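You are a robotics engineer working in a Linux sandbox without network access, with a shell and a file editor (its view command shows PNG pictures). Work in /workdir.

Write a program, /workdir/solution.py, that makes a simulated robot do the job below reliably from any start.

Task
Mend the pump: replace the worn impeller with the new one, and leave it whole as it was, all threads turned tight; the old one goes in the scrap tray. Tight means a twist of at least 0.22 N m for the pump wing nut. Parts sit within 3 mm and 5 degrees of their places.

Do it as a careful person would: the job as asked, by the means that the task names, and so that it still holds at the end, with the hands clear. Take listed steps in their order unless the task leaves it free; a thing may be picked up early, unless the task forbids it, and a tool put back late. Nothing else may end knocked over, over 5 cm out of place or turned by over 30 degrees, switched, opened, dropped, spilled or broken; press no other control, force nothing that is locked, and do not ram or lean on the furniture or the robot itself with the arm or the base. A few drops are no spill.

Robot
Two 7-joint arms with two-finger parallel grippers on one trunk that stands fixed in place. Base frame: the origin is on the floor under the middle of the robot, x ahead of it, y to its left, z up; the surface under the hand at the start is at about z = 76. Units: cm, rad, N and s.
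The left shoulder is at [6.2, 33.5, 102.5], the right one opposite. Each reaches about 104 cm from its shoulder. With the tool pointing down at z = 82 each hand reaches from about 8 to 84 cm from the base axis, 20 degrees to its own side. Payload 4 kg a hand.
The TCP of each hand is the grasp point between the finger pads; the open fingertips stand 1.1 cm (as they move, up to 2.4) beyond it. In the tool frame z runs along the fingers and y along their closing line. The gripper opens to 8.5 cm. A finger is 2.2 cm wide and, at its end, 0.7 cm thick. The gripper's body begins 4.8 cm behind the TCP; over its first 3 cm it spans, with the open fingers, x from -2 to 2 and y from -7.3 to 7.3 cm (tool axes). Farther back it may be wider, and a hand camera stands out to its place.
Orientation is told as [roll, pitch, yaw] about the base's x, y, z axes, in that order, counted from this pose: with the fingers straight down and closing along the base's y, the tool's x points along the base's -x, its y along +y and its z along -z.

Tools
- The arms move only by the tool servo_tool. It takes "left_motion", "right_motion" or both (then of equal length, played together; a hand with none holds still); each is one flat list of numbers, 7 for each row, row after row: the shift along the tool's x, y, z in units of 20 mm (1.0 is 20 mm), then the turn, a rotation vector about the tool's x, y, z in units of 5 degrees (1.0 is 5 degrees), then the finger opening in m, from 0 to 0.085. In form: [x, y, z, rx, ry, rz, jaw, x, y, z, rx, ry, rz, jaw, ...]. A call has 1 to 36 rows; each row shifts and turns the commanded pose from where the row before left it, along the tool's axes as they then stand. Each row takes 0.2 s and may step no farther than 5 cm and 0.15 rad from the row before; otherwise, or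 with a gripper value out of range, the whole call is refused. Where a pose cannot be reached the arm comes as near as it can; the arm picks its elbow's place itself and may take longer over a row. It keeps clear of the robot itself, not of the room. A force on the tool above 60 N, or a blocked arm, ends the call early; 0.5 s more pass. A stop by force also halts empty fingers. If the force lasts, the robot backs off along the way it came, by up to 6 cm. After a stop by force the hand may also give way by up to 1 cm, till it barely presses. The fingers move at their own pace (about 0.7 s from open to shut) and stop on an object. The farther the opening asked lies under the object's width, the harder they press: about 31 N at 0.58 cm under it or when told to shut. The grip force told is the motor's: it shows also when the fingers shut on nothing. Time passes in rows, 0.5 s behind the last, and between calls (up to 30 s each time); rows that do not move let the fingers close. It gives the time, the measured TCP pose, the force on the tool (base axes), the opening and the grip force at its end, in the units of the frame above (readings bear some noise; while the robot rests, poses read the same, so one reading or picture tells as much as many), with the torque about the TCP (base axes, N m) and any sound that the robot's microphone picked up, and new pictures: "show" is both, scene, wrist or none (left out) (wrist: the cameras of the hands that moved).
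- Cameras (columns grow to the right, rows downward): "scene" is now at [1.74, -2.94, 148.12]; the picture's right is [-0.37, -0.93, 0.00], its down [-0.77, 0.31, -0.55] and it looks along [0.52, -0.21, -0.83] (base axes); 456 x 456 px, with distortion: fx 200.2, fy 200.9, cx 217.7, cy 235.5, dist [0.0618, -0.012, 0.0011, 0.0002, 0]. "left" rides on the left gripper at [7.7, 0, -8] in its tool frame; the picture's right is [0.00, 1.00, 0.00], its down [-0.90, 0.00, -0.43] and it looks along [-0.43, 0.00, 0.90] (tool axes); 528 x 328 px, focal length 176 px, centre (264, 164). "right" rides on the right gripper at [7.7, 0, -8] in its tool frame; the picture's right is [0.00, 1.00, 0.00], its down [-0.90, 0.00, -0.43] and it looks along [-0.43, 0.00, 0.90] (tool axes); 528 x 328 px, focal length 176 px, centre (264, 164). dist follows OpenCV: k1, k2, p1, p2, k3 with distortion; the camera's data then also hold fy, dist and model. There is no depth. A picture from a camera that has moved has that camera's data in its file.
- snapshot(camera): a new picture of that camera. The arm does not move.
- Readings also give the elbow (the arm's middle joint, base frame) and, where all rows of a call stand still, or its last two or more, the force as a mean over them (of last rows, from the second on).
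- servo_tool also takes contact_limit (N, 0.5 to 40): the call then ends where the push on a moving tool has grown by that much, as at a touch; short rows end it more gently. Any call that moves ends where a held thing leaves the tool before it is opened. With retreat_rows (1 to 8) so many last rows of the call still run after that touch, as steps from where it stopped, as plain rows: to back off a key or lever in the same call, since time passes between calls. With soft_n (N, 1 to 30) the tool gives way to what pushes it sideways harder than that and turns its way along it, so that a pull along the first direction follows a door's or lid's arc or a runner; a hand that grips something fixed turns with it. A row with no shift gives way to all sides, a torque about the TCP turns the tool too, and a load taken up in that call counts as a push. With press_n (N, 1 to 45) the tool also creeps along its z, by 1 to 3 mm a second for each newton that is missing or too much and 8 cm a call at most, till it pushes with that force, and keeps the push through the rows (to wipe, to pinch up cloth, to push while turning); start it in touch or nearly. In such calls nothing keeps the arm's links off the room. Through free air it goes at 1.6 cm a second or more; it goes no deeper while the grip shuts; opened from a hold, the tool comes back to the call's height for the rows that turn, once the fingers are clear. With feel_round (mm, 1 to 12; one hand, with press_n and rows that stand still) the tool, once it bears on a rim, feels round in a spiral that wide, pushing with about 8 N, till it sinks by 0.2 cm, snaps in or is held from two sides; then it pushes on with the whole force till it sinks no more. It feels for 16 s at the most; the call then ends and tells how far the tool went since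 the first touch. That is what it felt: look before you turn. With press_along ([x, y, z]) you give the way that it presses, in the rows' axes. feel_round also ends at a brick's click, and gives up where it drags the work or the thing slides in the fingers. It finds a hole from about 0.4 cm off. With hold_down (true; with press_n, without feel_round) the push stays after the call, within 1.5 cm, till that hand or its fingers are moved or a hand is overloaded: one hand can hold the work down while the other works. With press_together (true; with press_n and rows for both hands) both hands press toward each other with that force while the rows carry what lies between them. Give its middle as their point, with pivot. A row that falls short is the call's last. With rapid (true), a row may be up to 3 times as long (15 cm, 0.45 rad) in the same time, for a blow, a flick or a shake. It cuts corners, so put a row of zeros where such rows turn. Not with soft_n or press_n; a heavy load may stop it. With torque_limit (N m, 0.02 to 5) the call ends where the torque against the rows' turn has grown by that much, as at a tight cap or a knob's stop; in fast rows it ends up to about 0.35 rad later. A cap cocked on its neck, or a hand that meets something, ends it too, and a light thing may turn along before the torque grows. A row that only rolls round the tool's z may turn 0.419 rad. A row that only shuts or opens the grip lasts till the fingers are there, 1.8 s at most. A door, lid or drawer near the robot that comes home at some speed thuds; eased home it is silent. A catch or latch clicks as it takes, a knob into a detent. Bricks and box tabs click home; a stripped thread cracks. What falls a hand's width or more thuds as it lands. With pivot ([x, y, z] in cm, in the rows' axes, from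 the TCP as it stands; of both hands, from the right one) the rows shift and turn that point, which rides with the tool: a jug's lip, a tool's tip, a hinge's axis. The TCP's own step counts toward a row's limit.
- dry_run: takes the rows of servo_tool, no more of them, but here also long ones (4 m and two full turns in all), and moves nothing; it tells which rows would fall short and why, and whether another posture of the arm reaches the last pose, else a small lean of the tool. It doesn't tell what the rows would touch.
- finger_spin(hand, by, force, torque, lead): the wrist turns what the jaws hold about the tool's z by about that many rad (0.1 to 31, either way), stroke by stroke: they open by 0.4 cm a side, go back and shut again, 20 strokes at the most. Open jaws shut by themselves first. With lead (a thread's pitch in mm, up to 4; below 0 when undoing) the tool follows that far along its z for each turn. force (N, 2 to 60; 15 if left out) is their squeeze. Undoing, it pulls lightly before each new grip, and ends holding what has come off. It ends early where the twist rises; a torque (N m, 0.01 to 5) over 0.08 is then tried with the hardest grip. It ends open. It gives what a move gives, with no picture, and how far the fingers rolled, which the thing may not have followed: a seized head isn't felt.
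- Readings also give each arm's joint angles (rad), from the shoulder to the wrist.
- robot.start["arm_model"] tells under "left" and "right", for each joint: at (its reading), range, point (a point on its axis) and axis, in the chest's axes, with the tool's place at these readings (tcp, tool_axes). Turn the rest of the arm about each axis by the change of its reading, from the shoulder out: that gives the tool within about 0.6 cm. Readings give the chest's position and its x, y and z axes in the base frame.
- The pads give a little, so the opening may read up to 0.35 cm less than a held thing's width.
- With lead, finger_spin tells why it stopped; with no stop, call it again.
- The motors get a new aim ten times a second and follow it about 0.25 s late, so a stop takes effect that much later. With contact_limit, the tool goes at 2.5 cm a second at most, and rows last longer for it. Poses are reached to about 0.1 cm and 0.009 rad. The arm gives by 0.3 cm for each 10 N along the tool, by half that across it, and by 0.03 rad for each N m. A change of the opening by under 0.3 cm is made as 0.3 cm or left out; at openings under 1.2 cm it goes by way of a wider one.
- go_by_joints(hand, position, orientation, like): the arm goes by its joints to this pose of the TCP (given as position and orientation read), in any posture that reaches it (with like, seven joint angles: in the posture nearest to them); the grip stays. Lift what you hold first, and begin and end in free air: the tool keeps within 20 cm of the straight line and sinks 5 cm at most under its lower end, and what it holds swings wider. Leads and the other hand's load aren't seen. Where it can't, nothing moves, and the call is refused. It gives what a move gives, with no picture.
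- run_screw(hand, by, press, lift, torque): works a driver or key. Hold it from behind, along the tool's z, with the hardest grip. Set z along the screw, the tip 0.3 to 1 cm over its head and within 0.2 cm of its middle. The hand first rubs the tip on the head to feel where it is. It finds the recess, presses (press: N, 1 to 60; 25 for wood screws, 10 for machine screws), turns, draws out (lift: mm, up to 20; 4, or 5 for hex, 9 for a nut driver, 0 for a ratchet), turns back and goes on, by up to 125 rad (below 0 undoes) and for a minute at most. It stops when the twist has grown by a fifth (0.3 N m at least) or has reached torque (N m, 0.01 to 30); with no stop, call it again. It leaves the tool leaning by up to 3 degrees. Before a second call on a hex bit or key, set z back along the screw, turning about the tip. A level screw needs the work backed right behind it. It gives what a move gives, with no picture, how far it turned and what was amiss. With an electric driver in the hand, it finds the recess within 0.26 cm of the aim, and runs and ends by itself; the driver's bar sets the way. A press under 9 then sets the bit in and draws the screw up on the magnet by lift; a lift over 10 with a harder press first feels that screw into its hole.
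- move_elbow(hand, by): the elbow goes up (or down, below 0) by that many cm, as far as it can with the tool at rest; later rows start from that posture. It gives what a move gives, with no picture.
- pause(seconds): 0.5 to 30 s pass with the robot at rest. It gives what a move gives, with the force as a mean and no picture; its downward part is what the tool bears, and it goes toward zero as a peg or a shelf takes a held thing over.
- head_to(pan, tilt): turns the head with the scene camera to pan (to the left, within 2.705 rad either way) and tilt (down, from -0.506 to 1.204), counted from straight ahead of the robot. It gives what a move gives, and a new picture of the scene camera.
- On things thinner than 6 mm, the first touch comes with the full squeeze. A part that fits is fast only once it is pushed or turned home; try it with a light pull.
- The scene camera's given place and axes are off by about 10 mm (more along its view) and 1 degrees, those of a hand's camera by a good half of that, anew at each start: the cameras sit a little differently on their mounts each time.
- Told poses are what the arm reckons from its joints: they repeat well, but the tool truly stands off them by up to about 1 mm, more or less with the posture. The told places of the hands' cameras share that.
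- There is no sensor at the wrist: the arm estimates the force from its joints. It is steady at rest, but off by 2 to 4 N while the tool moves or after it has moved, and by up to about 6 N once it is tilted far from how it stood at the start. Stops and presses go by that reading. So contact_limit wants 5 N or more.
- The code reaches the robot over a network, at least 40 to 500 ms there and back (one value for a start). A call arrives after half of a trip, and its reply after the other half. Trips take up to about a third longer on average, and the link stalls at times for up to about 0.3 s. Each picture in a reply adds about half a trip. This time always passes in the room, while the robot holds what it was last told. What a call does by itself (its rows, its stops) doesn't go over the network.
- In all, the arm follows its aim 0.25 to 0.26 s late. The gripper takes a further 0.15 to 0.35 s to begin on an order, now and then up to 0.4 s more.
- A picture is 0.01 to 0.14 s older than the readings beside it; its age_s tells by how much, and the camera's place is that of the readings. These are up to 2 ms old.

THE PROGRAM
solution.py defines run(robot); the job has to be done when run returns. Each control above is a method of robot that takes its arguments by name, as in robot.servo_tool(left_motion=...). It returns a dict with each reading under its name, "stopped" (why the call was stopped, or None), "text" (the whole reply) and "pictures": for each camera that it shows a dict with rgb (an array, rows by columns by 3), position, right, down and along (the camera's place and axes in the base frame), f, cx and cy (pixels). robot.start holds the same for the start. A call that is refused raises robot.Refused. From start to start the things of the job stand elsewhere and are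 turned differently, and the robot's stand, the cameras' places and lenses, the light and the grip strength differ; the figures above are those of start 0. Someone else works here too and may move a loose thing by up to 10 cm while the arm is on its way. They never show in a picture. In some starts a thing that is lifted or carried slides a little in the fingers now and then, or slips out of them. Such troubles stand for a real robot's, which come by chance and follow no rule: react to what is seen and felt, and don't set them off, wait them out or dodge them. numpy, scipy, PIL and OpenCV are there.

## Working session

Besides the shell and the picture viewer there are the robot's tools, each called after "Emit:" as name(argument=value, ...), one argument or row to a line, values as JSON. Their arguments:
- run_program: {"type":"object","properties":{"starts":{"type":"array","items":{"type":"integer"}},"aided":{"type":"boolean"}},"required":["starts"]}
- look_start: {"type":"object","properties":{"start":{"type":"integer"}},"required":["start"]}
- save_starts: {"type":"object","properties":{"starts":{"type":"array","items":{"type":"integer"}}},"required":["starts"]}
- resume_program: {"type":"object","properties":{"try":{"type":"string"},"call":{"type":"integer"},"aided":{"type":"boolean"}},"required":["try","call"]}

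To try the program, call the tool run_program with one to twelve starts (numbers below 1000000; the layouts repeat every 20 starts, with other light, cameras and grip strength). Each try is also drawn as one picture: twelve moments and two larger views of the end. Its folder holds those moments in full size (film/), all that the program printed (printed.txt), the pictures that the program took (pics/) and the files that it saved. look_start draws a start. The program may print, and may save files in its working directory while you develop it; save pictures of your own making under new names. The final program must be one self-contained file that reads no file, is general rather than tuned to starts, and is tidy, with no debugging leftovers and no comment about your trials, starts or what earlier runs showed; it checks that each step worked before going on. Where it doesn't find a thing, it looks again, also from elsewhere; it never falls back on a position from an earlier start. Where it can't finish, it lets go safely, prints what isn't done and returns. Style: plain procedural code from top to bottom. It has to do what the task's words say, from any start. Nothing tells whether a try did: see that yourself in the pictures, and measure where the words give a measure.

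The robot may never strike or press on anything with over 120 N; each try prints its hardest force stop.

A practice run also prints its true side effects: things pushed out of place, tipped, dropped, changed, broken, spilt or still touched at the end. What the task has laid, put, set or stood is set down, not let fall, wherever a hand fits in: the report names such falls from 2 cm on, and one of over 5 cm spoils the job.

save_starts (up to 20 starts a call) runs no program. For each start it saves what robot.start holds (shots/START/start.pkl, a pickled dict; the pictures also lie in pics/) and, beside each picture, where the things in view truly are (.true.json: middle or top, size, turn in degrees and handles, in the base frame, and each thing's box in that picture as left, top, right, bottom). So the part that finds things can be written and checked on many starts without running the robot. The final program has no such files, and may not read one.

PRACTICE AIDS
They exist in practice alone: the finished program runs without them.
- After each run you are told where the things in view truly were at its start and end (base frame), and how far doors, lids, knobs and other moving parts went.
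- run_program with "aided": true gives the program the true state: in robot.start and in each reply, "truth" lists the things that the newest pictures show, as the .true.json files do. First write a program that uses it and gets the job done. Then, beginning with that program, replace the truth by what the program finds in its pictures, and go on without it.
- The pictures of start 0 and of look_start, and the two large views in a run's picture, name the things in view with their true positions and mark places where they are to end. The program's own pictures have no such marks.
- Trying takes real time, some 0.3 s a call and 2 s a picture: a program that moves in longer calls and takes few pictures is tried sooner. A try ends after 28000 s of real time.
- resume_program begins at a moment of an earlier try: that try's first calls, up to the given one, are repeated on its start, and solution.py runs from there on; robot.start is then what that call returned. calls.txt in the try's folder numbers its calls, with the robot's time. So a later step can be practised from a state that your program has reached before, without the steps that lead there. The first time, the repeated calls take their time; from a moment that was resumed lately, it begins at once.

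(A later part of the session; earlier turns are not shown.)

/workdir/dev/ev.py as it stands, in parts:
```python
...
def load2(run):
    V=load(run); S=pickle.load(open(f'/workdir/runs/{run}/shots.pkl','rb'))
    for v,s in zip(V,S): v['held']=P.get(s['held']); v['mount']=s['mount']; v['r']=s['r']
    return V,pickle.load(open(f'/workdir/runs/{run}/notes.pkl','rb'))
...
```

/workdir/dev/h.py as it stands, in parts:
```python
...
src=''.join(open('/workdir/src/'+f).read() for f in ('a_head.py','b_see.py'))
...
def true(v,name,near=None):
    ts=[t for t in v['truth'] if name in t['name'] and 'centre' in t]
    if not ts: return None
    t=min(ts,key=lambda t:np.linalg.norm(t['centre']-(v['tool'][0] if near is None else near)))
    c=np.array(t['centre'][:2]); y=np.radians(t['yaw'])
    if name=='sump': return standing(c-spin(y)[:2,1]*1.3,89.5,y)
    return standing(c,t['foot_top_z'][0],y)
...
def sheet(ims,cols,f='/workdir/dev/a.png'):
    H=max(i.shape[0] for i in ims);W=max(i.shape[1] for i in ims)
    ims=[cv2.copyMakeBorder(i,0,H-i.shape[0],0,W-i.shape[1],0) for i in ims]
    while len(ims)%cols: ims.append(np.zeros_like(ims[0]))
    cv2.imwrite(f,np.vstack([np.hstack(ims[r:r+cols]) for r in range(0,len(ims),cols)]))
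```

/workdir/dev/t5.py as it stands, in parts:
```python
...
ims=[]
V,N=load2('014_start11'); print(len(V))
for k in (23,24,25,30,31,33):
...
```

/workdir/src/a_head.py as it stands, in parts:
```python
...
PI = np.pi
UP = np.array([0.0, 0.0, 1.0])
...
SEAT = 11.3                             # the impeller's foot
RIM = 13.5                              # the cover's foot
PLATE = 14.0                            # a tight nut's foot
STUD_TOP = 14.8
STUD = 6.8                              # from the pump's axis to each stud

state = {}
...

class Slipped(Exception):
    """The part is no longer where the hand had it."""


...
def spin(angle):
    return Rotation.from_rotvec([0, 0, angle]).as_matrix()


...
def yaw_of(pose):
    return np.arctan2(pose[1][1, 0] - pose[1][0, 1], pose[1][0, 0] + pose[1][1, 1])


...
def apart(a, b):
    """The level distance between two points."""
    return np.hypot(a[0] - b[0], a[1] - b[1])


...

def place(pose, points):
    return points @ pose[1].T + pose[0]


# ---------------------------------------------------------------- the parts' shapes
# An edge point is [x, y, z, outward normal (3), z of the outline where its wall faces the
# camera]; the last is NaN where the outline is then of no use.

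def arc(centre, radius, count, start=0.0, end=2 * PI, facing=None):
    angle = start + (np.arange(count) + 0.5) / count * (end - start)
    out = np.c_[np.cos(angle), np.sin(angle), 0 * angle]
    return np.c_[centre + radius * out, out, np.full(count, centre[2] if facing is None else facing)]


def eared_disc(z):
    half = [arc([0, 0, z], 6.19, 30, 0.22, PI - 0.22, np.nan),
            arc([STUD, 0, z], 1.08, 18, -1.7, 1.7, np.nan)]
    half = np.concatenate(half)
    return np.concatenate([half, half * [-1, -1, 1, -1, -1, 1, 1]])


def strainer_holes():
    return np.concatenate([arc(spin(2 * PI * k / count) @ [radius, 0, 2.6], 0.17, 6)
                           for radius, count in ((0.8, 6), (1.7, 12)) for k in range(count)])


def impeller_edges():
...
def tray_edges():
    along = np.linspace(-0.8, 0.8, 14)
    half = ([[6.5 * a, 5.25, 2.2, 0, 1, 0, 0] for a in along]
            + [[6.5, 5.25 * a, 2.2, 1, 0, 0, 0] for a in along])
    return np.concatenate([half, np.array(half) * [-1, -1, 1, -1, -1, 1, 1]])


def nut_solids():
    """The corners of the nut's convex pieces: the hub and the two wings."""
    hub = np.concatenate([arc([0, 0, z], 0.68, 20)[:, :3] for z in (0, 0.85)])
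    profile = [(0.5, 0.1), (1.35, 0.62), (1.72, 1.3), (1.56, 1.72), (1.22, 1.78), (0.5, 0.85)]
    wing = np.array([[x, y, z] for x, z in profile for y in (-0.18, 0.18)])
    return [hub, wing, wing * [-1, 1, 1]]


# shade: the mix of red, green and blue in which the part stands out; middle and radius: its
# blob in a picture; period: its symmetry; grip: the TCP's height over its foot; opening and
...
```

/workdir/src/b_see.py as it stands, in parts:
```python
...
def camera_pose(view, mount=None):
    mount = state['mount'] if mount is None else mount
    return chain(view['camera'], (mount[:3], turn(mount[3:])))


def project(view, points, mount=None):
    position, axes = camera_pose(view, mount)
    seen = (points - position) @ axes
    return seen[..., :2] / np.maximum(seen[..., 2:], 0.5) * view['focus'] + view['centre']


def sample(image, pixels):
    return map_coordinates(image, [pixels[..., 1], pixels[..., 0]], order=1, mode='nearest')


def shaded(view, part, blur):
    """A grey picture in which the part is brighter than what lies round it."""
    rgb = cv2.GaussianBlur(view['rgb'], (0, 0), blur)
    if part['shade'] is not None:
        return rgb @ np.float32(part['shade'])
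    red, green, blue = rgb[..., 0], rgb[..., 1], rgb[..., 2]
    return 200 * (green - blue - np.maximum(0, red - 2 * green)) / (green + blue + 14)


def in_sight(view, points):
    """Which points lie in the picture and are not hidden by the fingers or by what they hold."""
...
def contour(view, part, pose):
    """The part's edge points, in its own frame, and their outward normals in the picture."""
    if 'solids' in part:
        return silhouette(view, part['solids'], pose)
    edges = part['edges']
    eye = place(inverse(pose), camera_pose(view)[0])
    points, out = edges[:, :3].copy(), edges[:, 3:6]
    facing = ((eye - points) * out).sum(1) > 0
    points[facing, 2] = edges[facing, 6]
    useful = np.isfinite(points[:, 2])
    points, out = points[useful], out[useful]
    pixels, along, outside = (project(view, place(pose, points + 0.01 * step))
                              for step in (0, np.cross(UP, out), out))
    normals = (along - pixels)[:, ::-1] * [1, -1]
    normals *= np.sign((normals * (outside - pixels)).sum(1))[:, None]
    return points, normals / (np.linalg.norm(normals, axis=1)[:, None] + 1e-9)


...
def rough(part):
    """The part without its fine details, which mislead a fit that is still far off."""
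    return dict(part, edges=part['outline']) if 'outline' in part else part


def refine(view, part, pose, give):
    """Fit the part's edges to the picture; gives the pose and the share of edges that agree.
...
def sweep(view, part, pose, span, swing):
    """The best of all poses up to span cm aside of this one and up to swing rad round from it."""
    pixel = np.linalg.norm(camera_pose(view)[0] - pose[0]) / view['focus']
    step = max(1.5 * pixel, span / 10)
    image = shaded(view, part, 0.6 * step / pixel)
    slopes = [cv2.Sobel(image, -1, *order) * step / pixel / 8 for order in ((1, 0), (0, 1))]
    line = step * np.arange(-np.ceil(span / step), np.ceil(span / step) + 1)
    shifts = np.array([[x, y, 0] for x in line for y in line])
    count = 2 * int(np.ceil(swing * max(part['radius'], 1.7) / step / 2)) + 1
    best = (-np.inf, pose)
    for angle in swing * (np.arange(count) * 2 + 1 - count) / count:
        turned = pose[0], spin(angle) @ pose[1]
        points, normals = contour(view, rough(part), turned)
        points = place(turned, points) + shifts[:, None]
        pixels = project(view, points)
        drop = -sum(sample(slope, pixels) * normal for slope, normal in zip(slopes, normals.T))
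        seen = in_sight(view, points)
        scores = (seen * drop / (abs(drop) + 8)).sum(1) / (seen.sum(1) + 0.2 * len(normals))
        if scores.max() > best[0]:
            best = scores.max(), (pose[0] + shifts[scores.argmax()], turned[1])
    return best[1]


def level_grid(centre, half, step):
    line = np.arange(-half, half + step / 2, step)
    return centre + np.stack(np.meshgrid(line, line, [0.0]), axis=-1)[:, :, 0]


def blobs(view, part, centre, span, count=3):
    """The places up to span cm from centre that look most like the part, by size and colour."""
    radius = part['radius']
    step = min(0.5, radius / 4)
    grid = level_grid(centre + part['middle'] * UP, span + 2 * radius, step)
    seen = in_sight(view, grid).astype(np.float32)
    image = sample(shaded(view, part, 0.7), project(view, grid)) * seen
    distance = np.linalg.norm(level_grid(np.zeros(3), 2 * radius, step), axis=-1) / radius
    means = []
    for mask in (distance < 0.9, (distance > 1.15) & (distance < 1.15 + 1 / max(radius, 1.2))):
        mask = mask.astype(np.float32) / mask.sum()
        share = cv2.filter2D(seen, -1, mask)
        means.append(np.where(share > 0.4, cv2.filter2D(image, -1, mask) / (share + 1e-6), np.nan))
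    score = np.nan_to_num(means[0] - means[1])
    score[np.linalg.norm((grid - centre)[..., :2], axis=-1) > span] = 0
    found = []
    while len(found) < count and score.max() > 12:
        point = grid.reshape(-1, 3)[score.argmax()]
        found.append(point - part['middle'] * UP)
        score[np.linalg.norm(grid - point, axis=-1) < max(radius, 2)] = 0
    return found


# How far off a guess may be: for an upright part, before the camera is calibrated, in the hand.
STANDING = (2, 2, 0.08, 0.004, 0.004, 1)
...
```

View /workdir/dev/a.png

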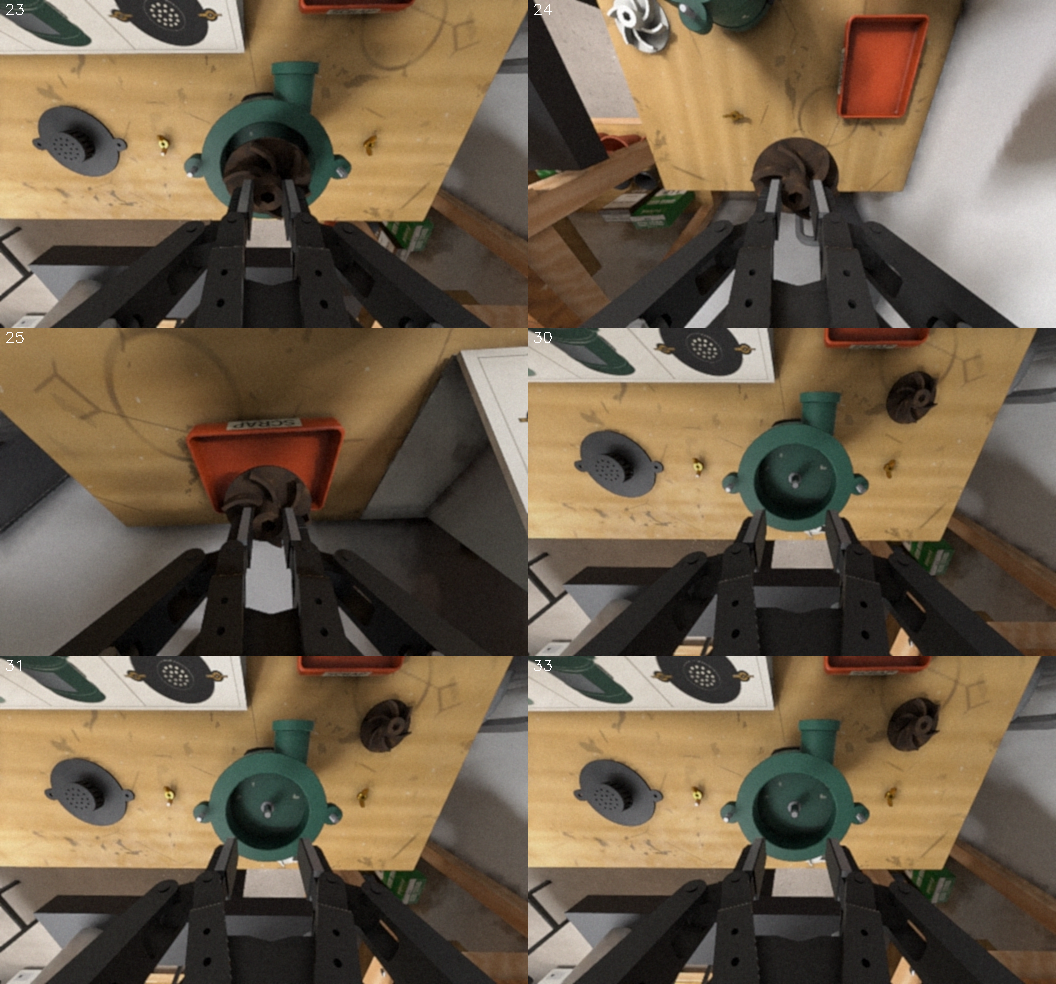

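```bash
cd /workdir; mkdir -p dev/old014 && cp src/*.py dev/old014/; python3 - <<'E'
import re
p='/workdir/src/a_head.py'; s=open(p).read()
s=s.replace('''class Slipped(Exception):
    """The part is no longer where the hand had it."""''','''class Mishap(Exception):
    """A step went wrong and has to be begun again."""''')
s=s.replace('''STUD_TOP = 14.8
''','''STUD_TOP = 14.8
BOSS_TOP = 16.1                         # the top of the cover's strainer
''')
s=s.replace('''    return np.arctan2(pose[1][1, 0] - pose[1][0, 1], pose[1][0, 0] + pose[1][1, 1])
''','''    return np.arctan2(pose[1][1, 0], pose[1][0, 0])
''')
s=s.replace('''def place(pose, points):
    return points @ pose[1].T + pose[0]
''','''def place(pose, points):
    return points @ pose[1].T + pose[0]


def raised(pose, by):
    return pose[0] + by * UP, pose[1]
''')
s=s[:s.index('# shade: the mix')]+'''# shade: mixes of red, green and blue, in the least of which the part stands out; middle and
# radius: its blob in a picture; period: its symmetry; grip: the TCP's height over its foot;
# across: the hand's yaw on it; opening and width: the jaws before and after they shut on it;
# slack: its play in yaw on the pump; perches: the heights at which it may lie on the pump.
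COVER = dict(name='cover', edges=np.r_[eared_disc(0.5), strainer_holes()], outline=eared_disc(0.5),
             shade=[(-0.4, -0.3, -0.3)], middle=0.5, radius=6.2, period=PI,
             grip=3.1, across=PI / 2, opening=6.9, width=5.45, slack=0.15, perches=(RIM, STUD_TOP))
HOUSING = dict(name='pump', edges=eared_disc(0.0), shade=[(-1.0, 0.5, 0.0)],
               middle=0.0, radius=6.2, period=PI)
NEW = dict(name='new impeller', edges=impeller_edges(), shade=[(-0.3, 0.3, 1.0)],
           middle=0.8, radius=3.6, period=PI / 3,
           grip=4.15, across=0.0, opening=3.6, width=2.2, slack=0.8, perches=(SEAT, RIM))
WORN = dict(NEW, name='worn impeller', edges=arc([0, 0, 0.4], 3.61, 60, facing=0.0),
            shade=[(-0.6, 0.0, 0.0), (0.8, -1.6, 0.0)], opening=4.2)
TRAY = dict(name='scrap tray', edges=tray_edges(), shade=[(1.0, -1.2, 0.2)],
            middle=1.5, radius=5.8, period=PI)
NUTS = [dict(name=name, side=side, solids=nut_solids(), middle=0.8, radius=0.9, period=PI,
             grip=2.62, across=0.0, opening=3.0, width=1.3, perches=(PLATE, BOSS_TOP))
        for name, side in (('first wing nut', 1), ('second wing nut', -1))]

# The ways in which a nut can lie: turned about the line of its wings, then about its own axis.
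NUT_RESTS = [Rotation.from_euler('XZ', angles).as_matrix()
             for angles in ((0, 0), (PI / 2, 0.3), (PI / 2, -0.3), (2.06, 0), (PI, 0))]


def is_nut(part):
    return 'side' in part


def middle_of(part, pose):
    return place(pose, part['middle'] * UP)


def lowest(part, pose):
    """The height of the part's lowest point."""
    points = np.concatenate(part['solids']) if is_nut(part) else arc([0, 0, 0], part['radius'], 16)[:, :3]
    return place(pose, points)[:, 2].min()


def lying(part, point, level, axes):
    """The pose with these axes in which the part rests on that level, its middle over the point."""
    pose = point - axes @ (part['middle'] * UP), axes
    return raised(pose, level - lowest(part, pose))


'''
open(p,'w').write(s)

p='/workdir/src/b_see.py'; s=open(p).read()
s=s.replace('''    if part['shade'] is not None:
        return rgb @ np.float32(part['shade'])
''','''    if not is_nut(part):
        return (rgb @ np.float32(part['shade']).T).min(axis=-1)
''')
s=s.replace("    if 'solids' in part:\n","    if is_nut(part):\n")
s=s.replace('''        turned = pose[0], spin(angle) @ pose[1]
        points, normals = contour(view, rough(part), turned)
''','''        turned = lying(part, middle_of(part, pose), lowest(part, pose), spin(angle) @ pose[1])
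        points, normals = contour(view, rough(part), turned)
''')
s=s.replace("(pose[0] + shifts[scores.argmax()], turned[1])","(turned[0] + shifts[scores.argmax()], turned[1])")
a=s.index('def blobs'); b=s.index('# How far off a guess')
s=s[:a]+'''def blobs(view, part, centre, span, count=4):
    """The points up to span cm from centre that look most like the part's middle, by size and colour."""
    radius = part['radius']
    step = min(0.5, radius / 4)
    grid = level_grid(centre, span + 2 * radius, step)
    seen = in_sight(view, grid).astype(np.float32)
    image = sample(shaded(view, part, 0.7), project(view, grid)) * seen

    def mean(mask):
        mask = mask.astype(np.float32) / mask.sum()
        share = cv2.filter2D(seen, -1, mask)
        return np.where(share > 0.4, cv2.filter2D(image, -1, mask) / (share + 1e-6), np.nan)

    x, y = level_grid(np.zeros(3), 2 * radius, step).T[:2] / radius
    distance = np.hypot(x, y)
    ring = (distance > 1.15) & (distance < 1.15 + 1 / max(radius, 1.2))
    brightest = np.fmax.reduce([mean(ring & (side > 0.7 * distance)) for side in (x, y, -x, -y)])
    score = np.nan_to_num(mean(distance < 0.9) - (mean(ring) + brightest) / 2)
    score[np.linalg.norm(grid - centre, axis=-1) > span] = 0
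    found = []
    while len(found) < count and score.max() > 10:
        found.append(grid.reshape(-1, 3)[score.argmax()])
        score[np.linalg.norm(grid - found[-1], axis=-1) < max(radius, 2)] = 0
    return found


'''+s[b:]
a=s.index('# How far off a guess')
s=s[:a]+'''# How far off a guess may be: for a part on level ground, before the camera is calibrated,
# for a part that may lie askew, and for a part or a nut in the fingers.
LEVEL = (2, 2, 0.08, 0.004, 0.004, 1)
UNSURE = (2, 2, 2, 0.02, 0.02, 1)
ASKEW = (2, 2, 2, 0.2, 0.2, 1)
HELD = (0.5, 0.1, 0.3, 0.02, 0.06, 0.3)
HELD_NUT = (0.5, 0.01, 0.01, 0.01, 0.04, 0.1)
GOOD = 0.5                                   # the share of agreeing edges that tells a true fit


def fit(view, part, guess, span, swing, give=LEVEL):
    return refine(view, part, sweep(view, part, guess, span, swing), give)


def other_nut_at(view, part, point):
    """Whether the nut that shows at this point is known to be the other one."""
    known = [middle_of(nut, state['at'][nut['name']]) for nut in NUTS if is_nut(part) and nut is not part]
    size = 2.2 * view['focus'] / np.linalg.norm(camera_pose(view)[0] - point)
    return any(np.linalg.norm(project(view, other) - project(view, point)) < size for other in known)


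def spot(view, part, guess, span, give=LEVEL):
    """The part's pose up to span cm from the guessed one and on the same level, or None."""
    best, quality = fit(view, part, guess, 0.8, 0.15, give)
    if other_nut_at(view, part, middle_of(part, best)):
        quality = 0.0
    for point in blobs(view, part, middle_of(part, guess), span):
        if quality < 0.8 and not other_nut_at(view, part, point):
            for axes in NUT_RESTS if is_nut(part) else [spin(yaw_of(guess))]:
                swing = part['period'] / 2 if abs(axes[2, 2]) > 0.9 else PI
                start = lying(part, point, lowest(part, guess), axes)
                pose, share = fit(view, part, start, 0.4 + 0.2 * part['radius'], swing, give)
                if share > quality + 0.05:
                    best, quality = pose, share
    note('spot', view, part, best, quality)
    return best if quality > GOOD else None


'''
open(p,'w').write(s)
E
cat > dev/t6.py <<'E'
# blob ranks for all parts in all views of a run
exec(open('/workdir/dev/ev.py').read().split("if __name__")[0])
def note(*a): pass
for part,tn,shots in ((NEW,'new',None),(TRAY,'tray',None),(WORN,'worn',None),(NUTS[0],'nut',None),(COVER,'cover',None)):
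  ranks=[]
  for d in sorted(glob.glob('/workdir/runs/014_*')):
    V,N=load2(d.split('/')[-1])
    for k,v in enumerate(V):
        state['mount']=v['mount']
        t=true(v,tn)
        if t is None or v['tool'][0][2]<96 or (t[0][2]>77 and part is not COVER) or (v['held'] and v['held']['name'][-3:]==part['name'][-3:]): continue
        m=middle_of(part,t)
        if not in_sight(v,m+arc([0,0,0],part['radius']+.5,8)[:,:3]).all() or apart(m,v['tool'][0])>28: continue
        c=np.r_[v['tool'][0][:2],m[2]]
        B=blobs(v,part,c,30,8); r=[i for i,b in enumerate(B) if apart(b,m)<max(.8,.3*part['radius'])]
        ranks.append((r[0] if r else 9,d[-2:].strip('t')+'#%d'%k))
  print(part['name'],np.bincount([r for r,_ in ranks]),[x for x in ranks if x[0]>3][:14])
E
sed -i "s/^P={p.*/P={p['name']:p for p in (COVER,HOUSING,NEW,WORN,TRAY,*NUTS)}; P['wing nut']=NUTS[0]; TN={'cover':'cover','pump':'sump','new impeller':'new','worn impeller':'worn','scrap tray':'tray','wing nut':'nut','first wing nut':'nut','second wing nut':'nut'}/" dev/ev.py; time python3 dev/t6.py
```

```text
new impeller [ 4  6  8  6  1  1  0  0  0 26] [(9, '0#0'), (9, '0#1'), (9, '0#2'), (9, '0#3'), (9, '0#8'), (5, '0#9'), (9, '0#12'), (9, '0#19'), (9, '11#0'), (9, '11#1'), (9, '11#2'), (9, '11#3'), (4, '11#5'), (9, '11#7')]
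scrap tray [43  0  0  0  0  0  0  0  0 21] [(9, '0#0'), (9, '0#2'), (9, '0#3'), (9, '0#4'), (9, '0#5'), (9, '0#19'), (9, '2#4'), (9, '2#10'), (9, '2#32'), (9, '2#34'), (9, '2#39'), (9, '2#45'), (9, '2#48'), (9, '2#54')]
worn impeller [ 0  2  1  1  1  0  0  0  0 10] [(9, '11#30'), (9, '11#31'), (9, '11#32'), (9, '11#33'), (9, '11#34'), (9, '2#34'), (9, '2#39'), (9, '2#48'), (4, '2#54'), (9, '2#57'), (9, '7#41')]
first wing nut [22 14  1  1  1] [(4, '11#28')]
cover [21 13  3  0  1  0  0  0  0  2] [(9, '11#1'), (9, '11#2'), (4, '2#41')]
real	0m9.948s
user	0m8.827s
sys	0m0.671s
```

```bash
cd /workdir; cat > dev/t7.py <<'E'
exec(open('/workdir/dev/ev.py').read().split("if __name__")[0])
ims=[]
for run,k,part,tn in (('0',1,NEW,'new'),('0',12,NEW,'new'),('11',30,WORN,'worn'),('0',3,TRAY,'tray'),('11',1,COVER,'cover'),('2',39,WORN,'worn')):
    V,N=load2('014_start'+run); v=V[k]; state['mount']=v['mount']; t=true(v,tn); m=middle_of(part,t)
    c=np.r_[v['tool'][0][:2],m[2]]; im=np.clip(v['rgb'],0,255).astype(np.uint8)[...,::-1].copy()
    for i,b in enumerate(blobs(v,part,c,30,8)):
        q=project(v,b).astype(int); cv2.putText(im,str(i),tuple(int(a) for a in q),0,.5,(255,0,255),2)
    cv2.circle(im,tuple(int(a) for a in project(v,m)),4,(0,255,0),-1)
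    ims.append(im)
sheet(ims,2)
E
python3 dev/t7.py
```

```text
(no output)
```

View /workdir/dev/a.png

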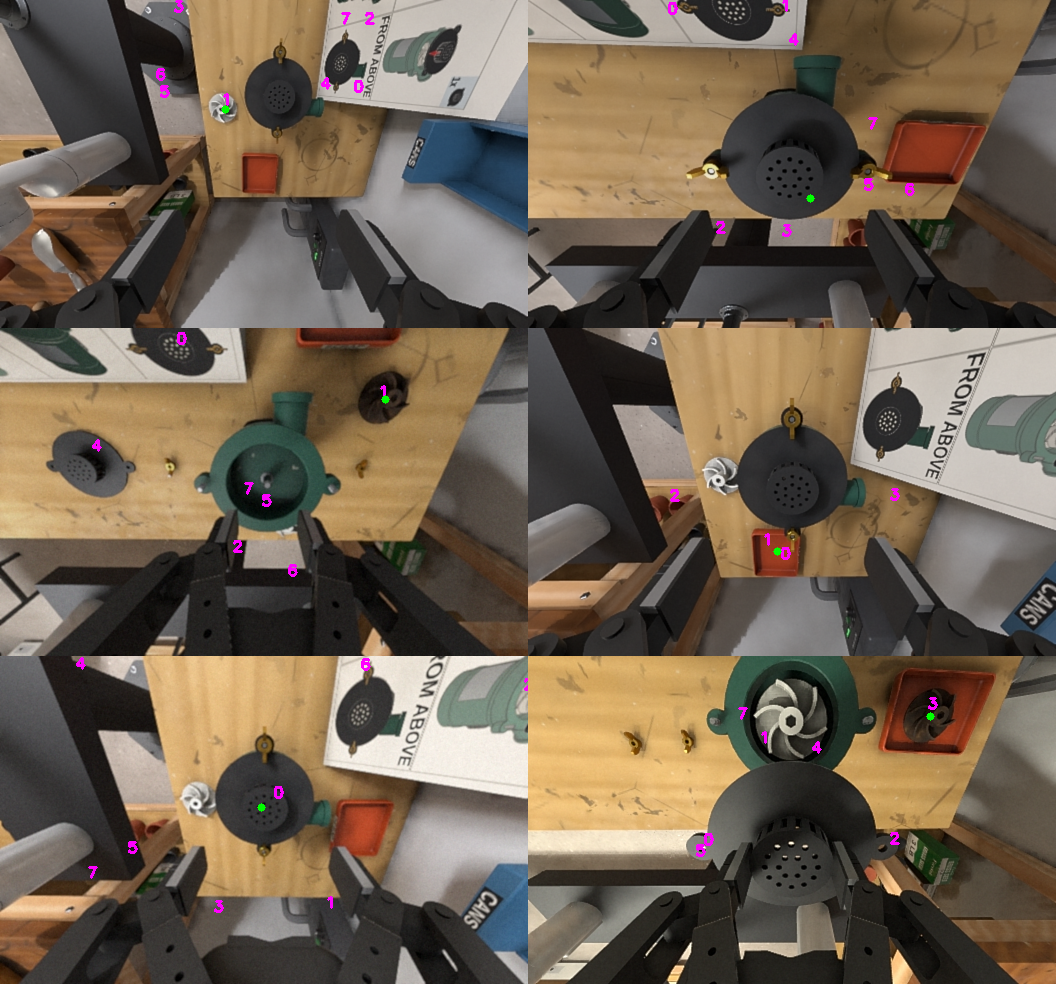

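```bash
cd /workdir; cat > dev/t6.py <<'E'
exec(open('/workdir/dev/ev.py').read().split("if __name__")[0])
import inspect
def note(*a): pass
base=src[src.index('def blobs'):src.index('# How far off a guess')]
D=[(d,load2(d.split('/')[-1])[0]) for d in sorted(glob.glob('/workdir/runs/014_*'))]
for name,code in (('mix',base),('ring',base.replace('(mean(ring) + brightest) / 2','mean(ring)'))):
 exec(code); print(name)
 for part,tn in ((NEW,'new'),(TRAY,'tray'),(WORN,'worn'),(NUTS[0],'nut'),(COVER,'cover')):
  ranks=[];offs=[]
  for d,V in D:
    for k,v in enumerate(V):
        state['mount']=v['mount']
        t=true(v,tn); pump=true(v,'sump')
        if t is None or v['tool'][0][2]<96 or (t[0][2]>77 and part is not COVER) or (v['held'] and v['held']['name'][-3:]==part['name'][-3:]): continue
        m=middle_of(part,t)
        if not in_sight(v,m+arc([0,0,0],part['radius']+.5,8)[:,:3]).all() or apart(m,v['tool'][0])>28: continue
        eye=camera_pose(v)[0]
        if pump and t[0][2]<77 and min(apart(m+(eye-m)*(z-m[2])/(eye[2]-m[2]),pump[0]) for z in (80,85,90))<6.2+part['radius']*.5: continue
        c=np.r_[v['tool'][0][:2],m[2]]
        B=blobs(v,part,c,30,8); r=[i for i,b in enumerate(B) if apart(b,m)<.5+.4*part['radius']]
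        ranks.append((r[0] if r else 9,d[-2:].strip('t')+'#%d'%k))
        if r: offs.append(apart(B[r[0]],m))
  print('  ',part['name'],np.bincount([r for r,_ in ranks]),np.percentile(offs,[50,90,100]),[x for x in ranks if x[0]>5][:10])
E
python3 dev/t6.py
```

```text
mix
   new impeller [ 5  9 14  6  0  1] [0.81 1.29 1.55] []
   scrap tray [48  0  0  0  0  0  0  0  0 11] [0.93 1.8  2.78] [(9, '2#32'), (9, '2#34'), (9, '2#39'), (9, '2#45'), (9, '2#48'), (9, '2#54'), (9, '2#57'), (9, '7#34'), (9, '7#36'), (9, '7#41')]
   worn impeller [0 8 2 3 1 1] [1.14 1.29 1.3 ] []
   first wing nut [22 14  1  1  1] [0.32 0.59 0.64] []
   cover [23 13  3  0  1] [1.06 1.43 1.99] []
ring
   new impeller [ 0  4  6  7 10  3  4  0  0  1] [0.76 1.26 1.43] [(9, '0#9'), (6, '7#4'), (6, '7#11'), (6, '7#13'), (6, '7#30')]
   scrap tray [44  3  0  0  0  0  0  0  0 12] [1.52 2.19 2.76] [(9, '0#0'), (9, '2#32'), (9, '2#34'), (9, '2#39'), (9, '2#45'), (9, '2#48'), (9, '2#54'), (9, '2#57'), (9, '7#34'), (9, '7#36')]
   worn impeller [0 3 1 9 1 1] [0.75 1.2  1.39] []
   first wing nut [10 12  8  5  4] [0.48 0.59 0.64] []
   cover [26 11  2  0  1] [0.79 1.2  1.73] []
```

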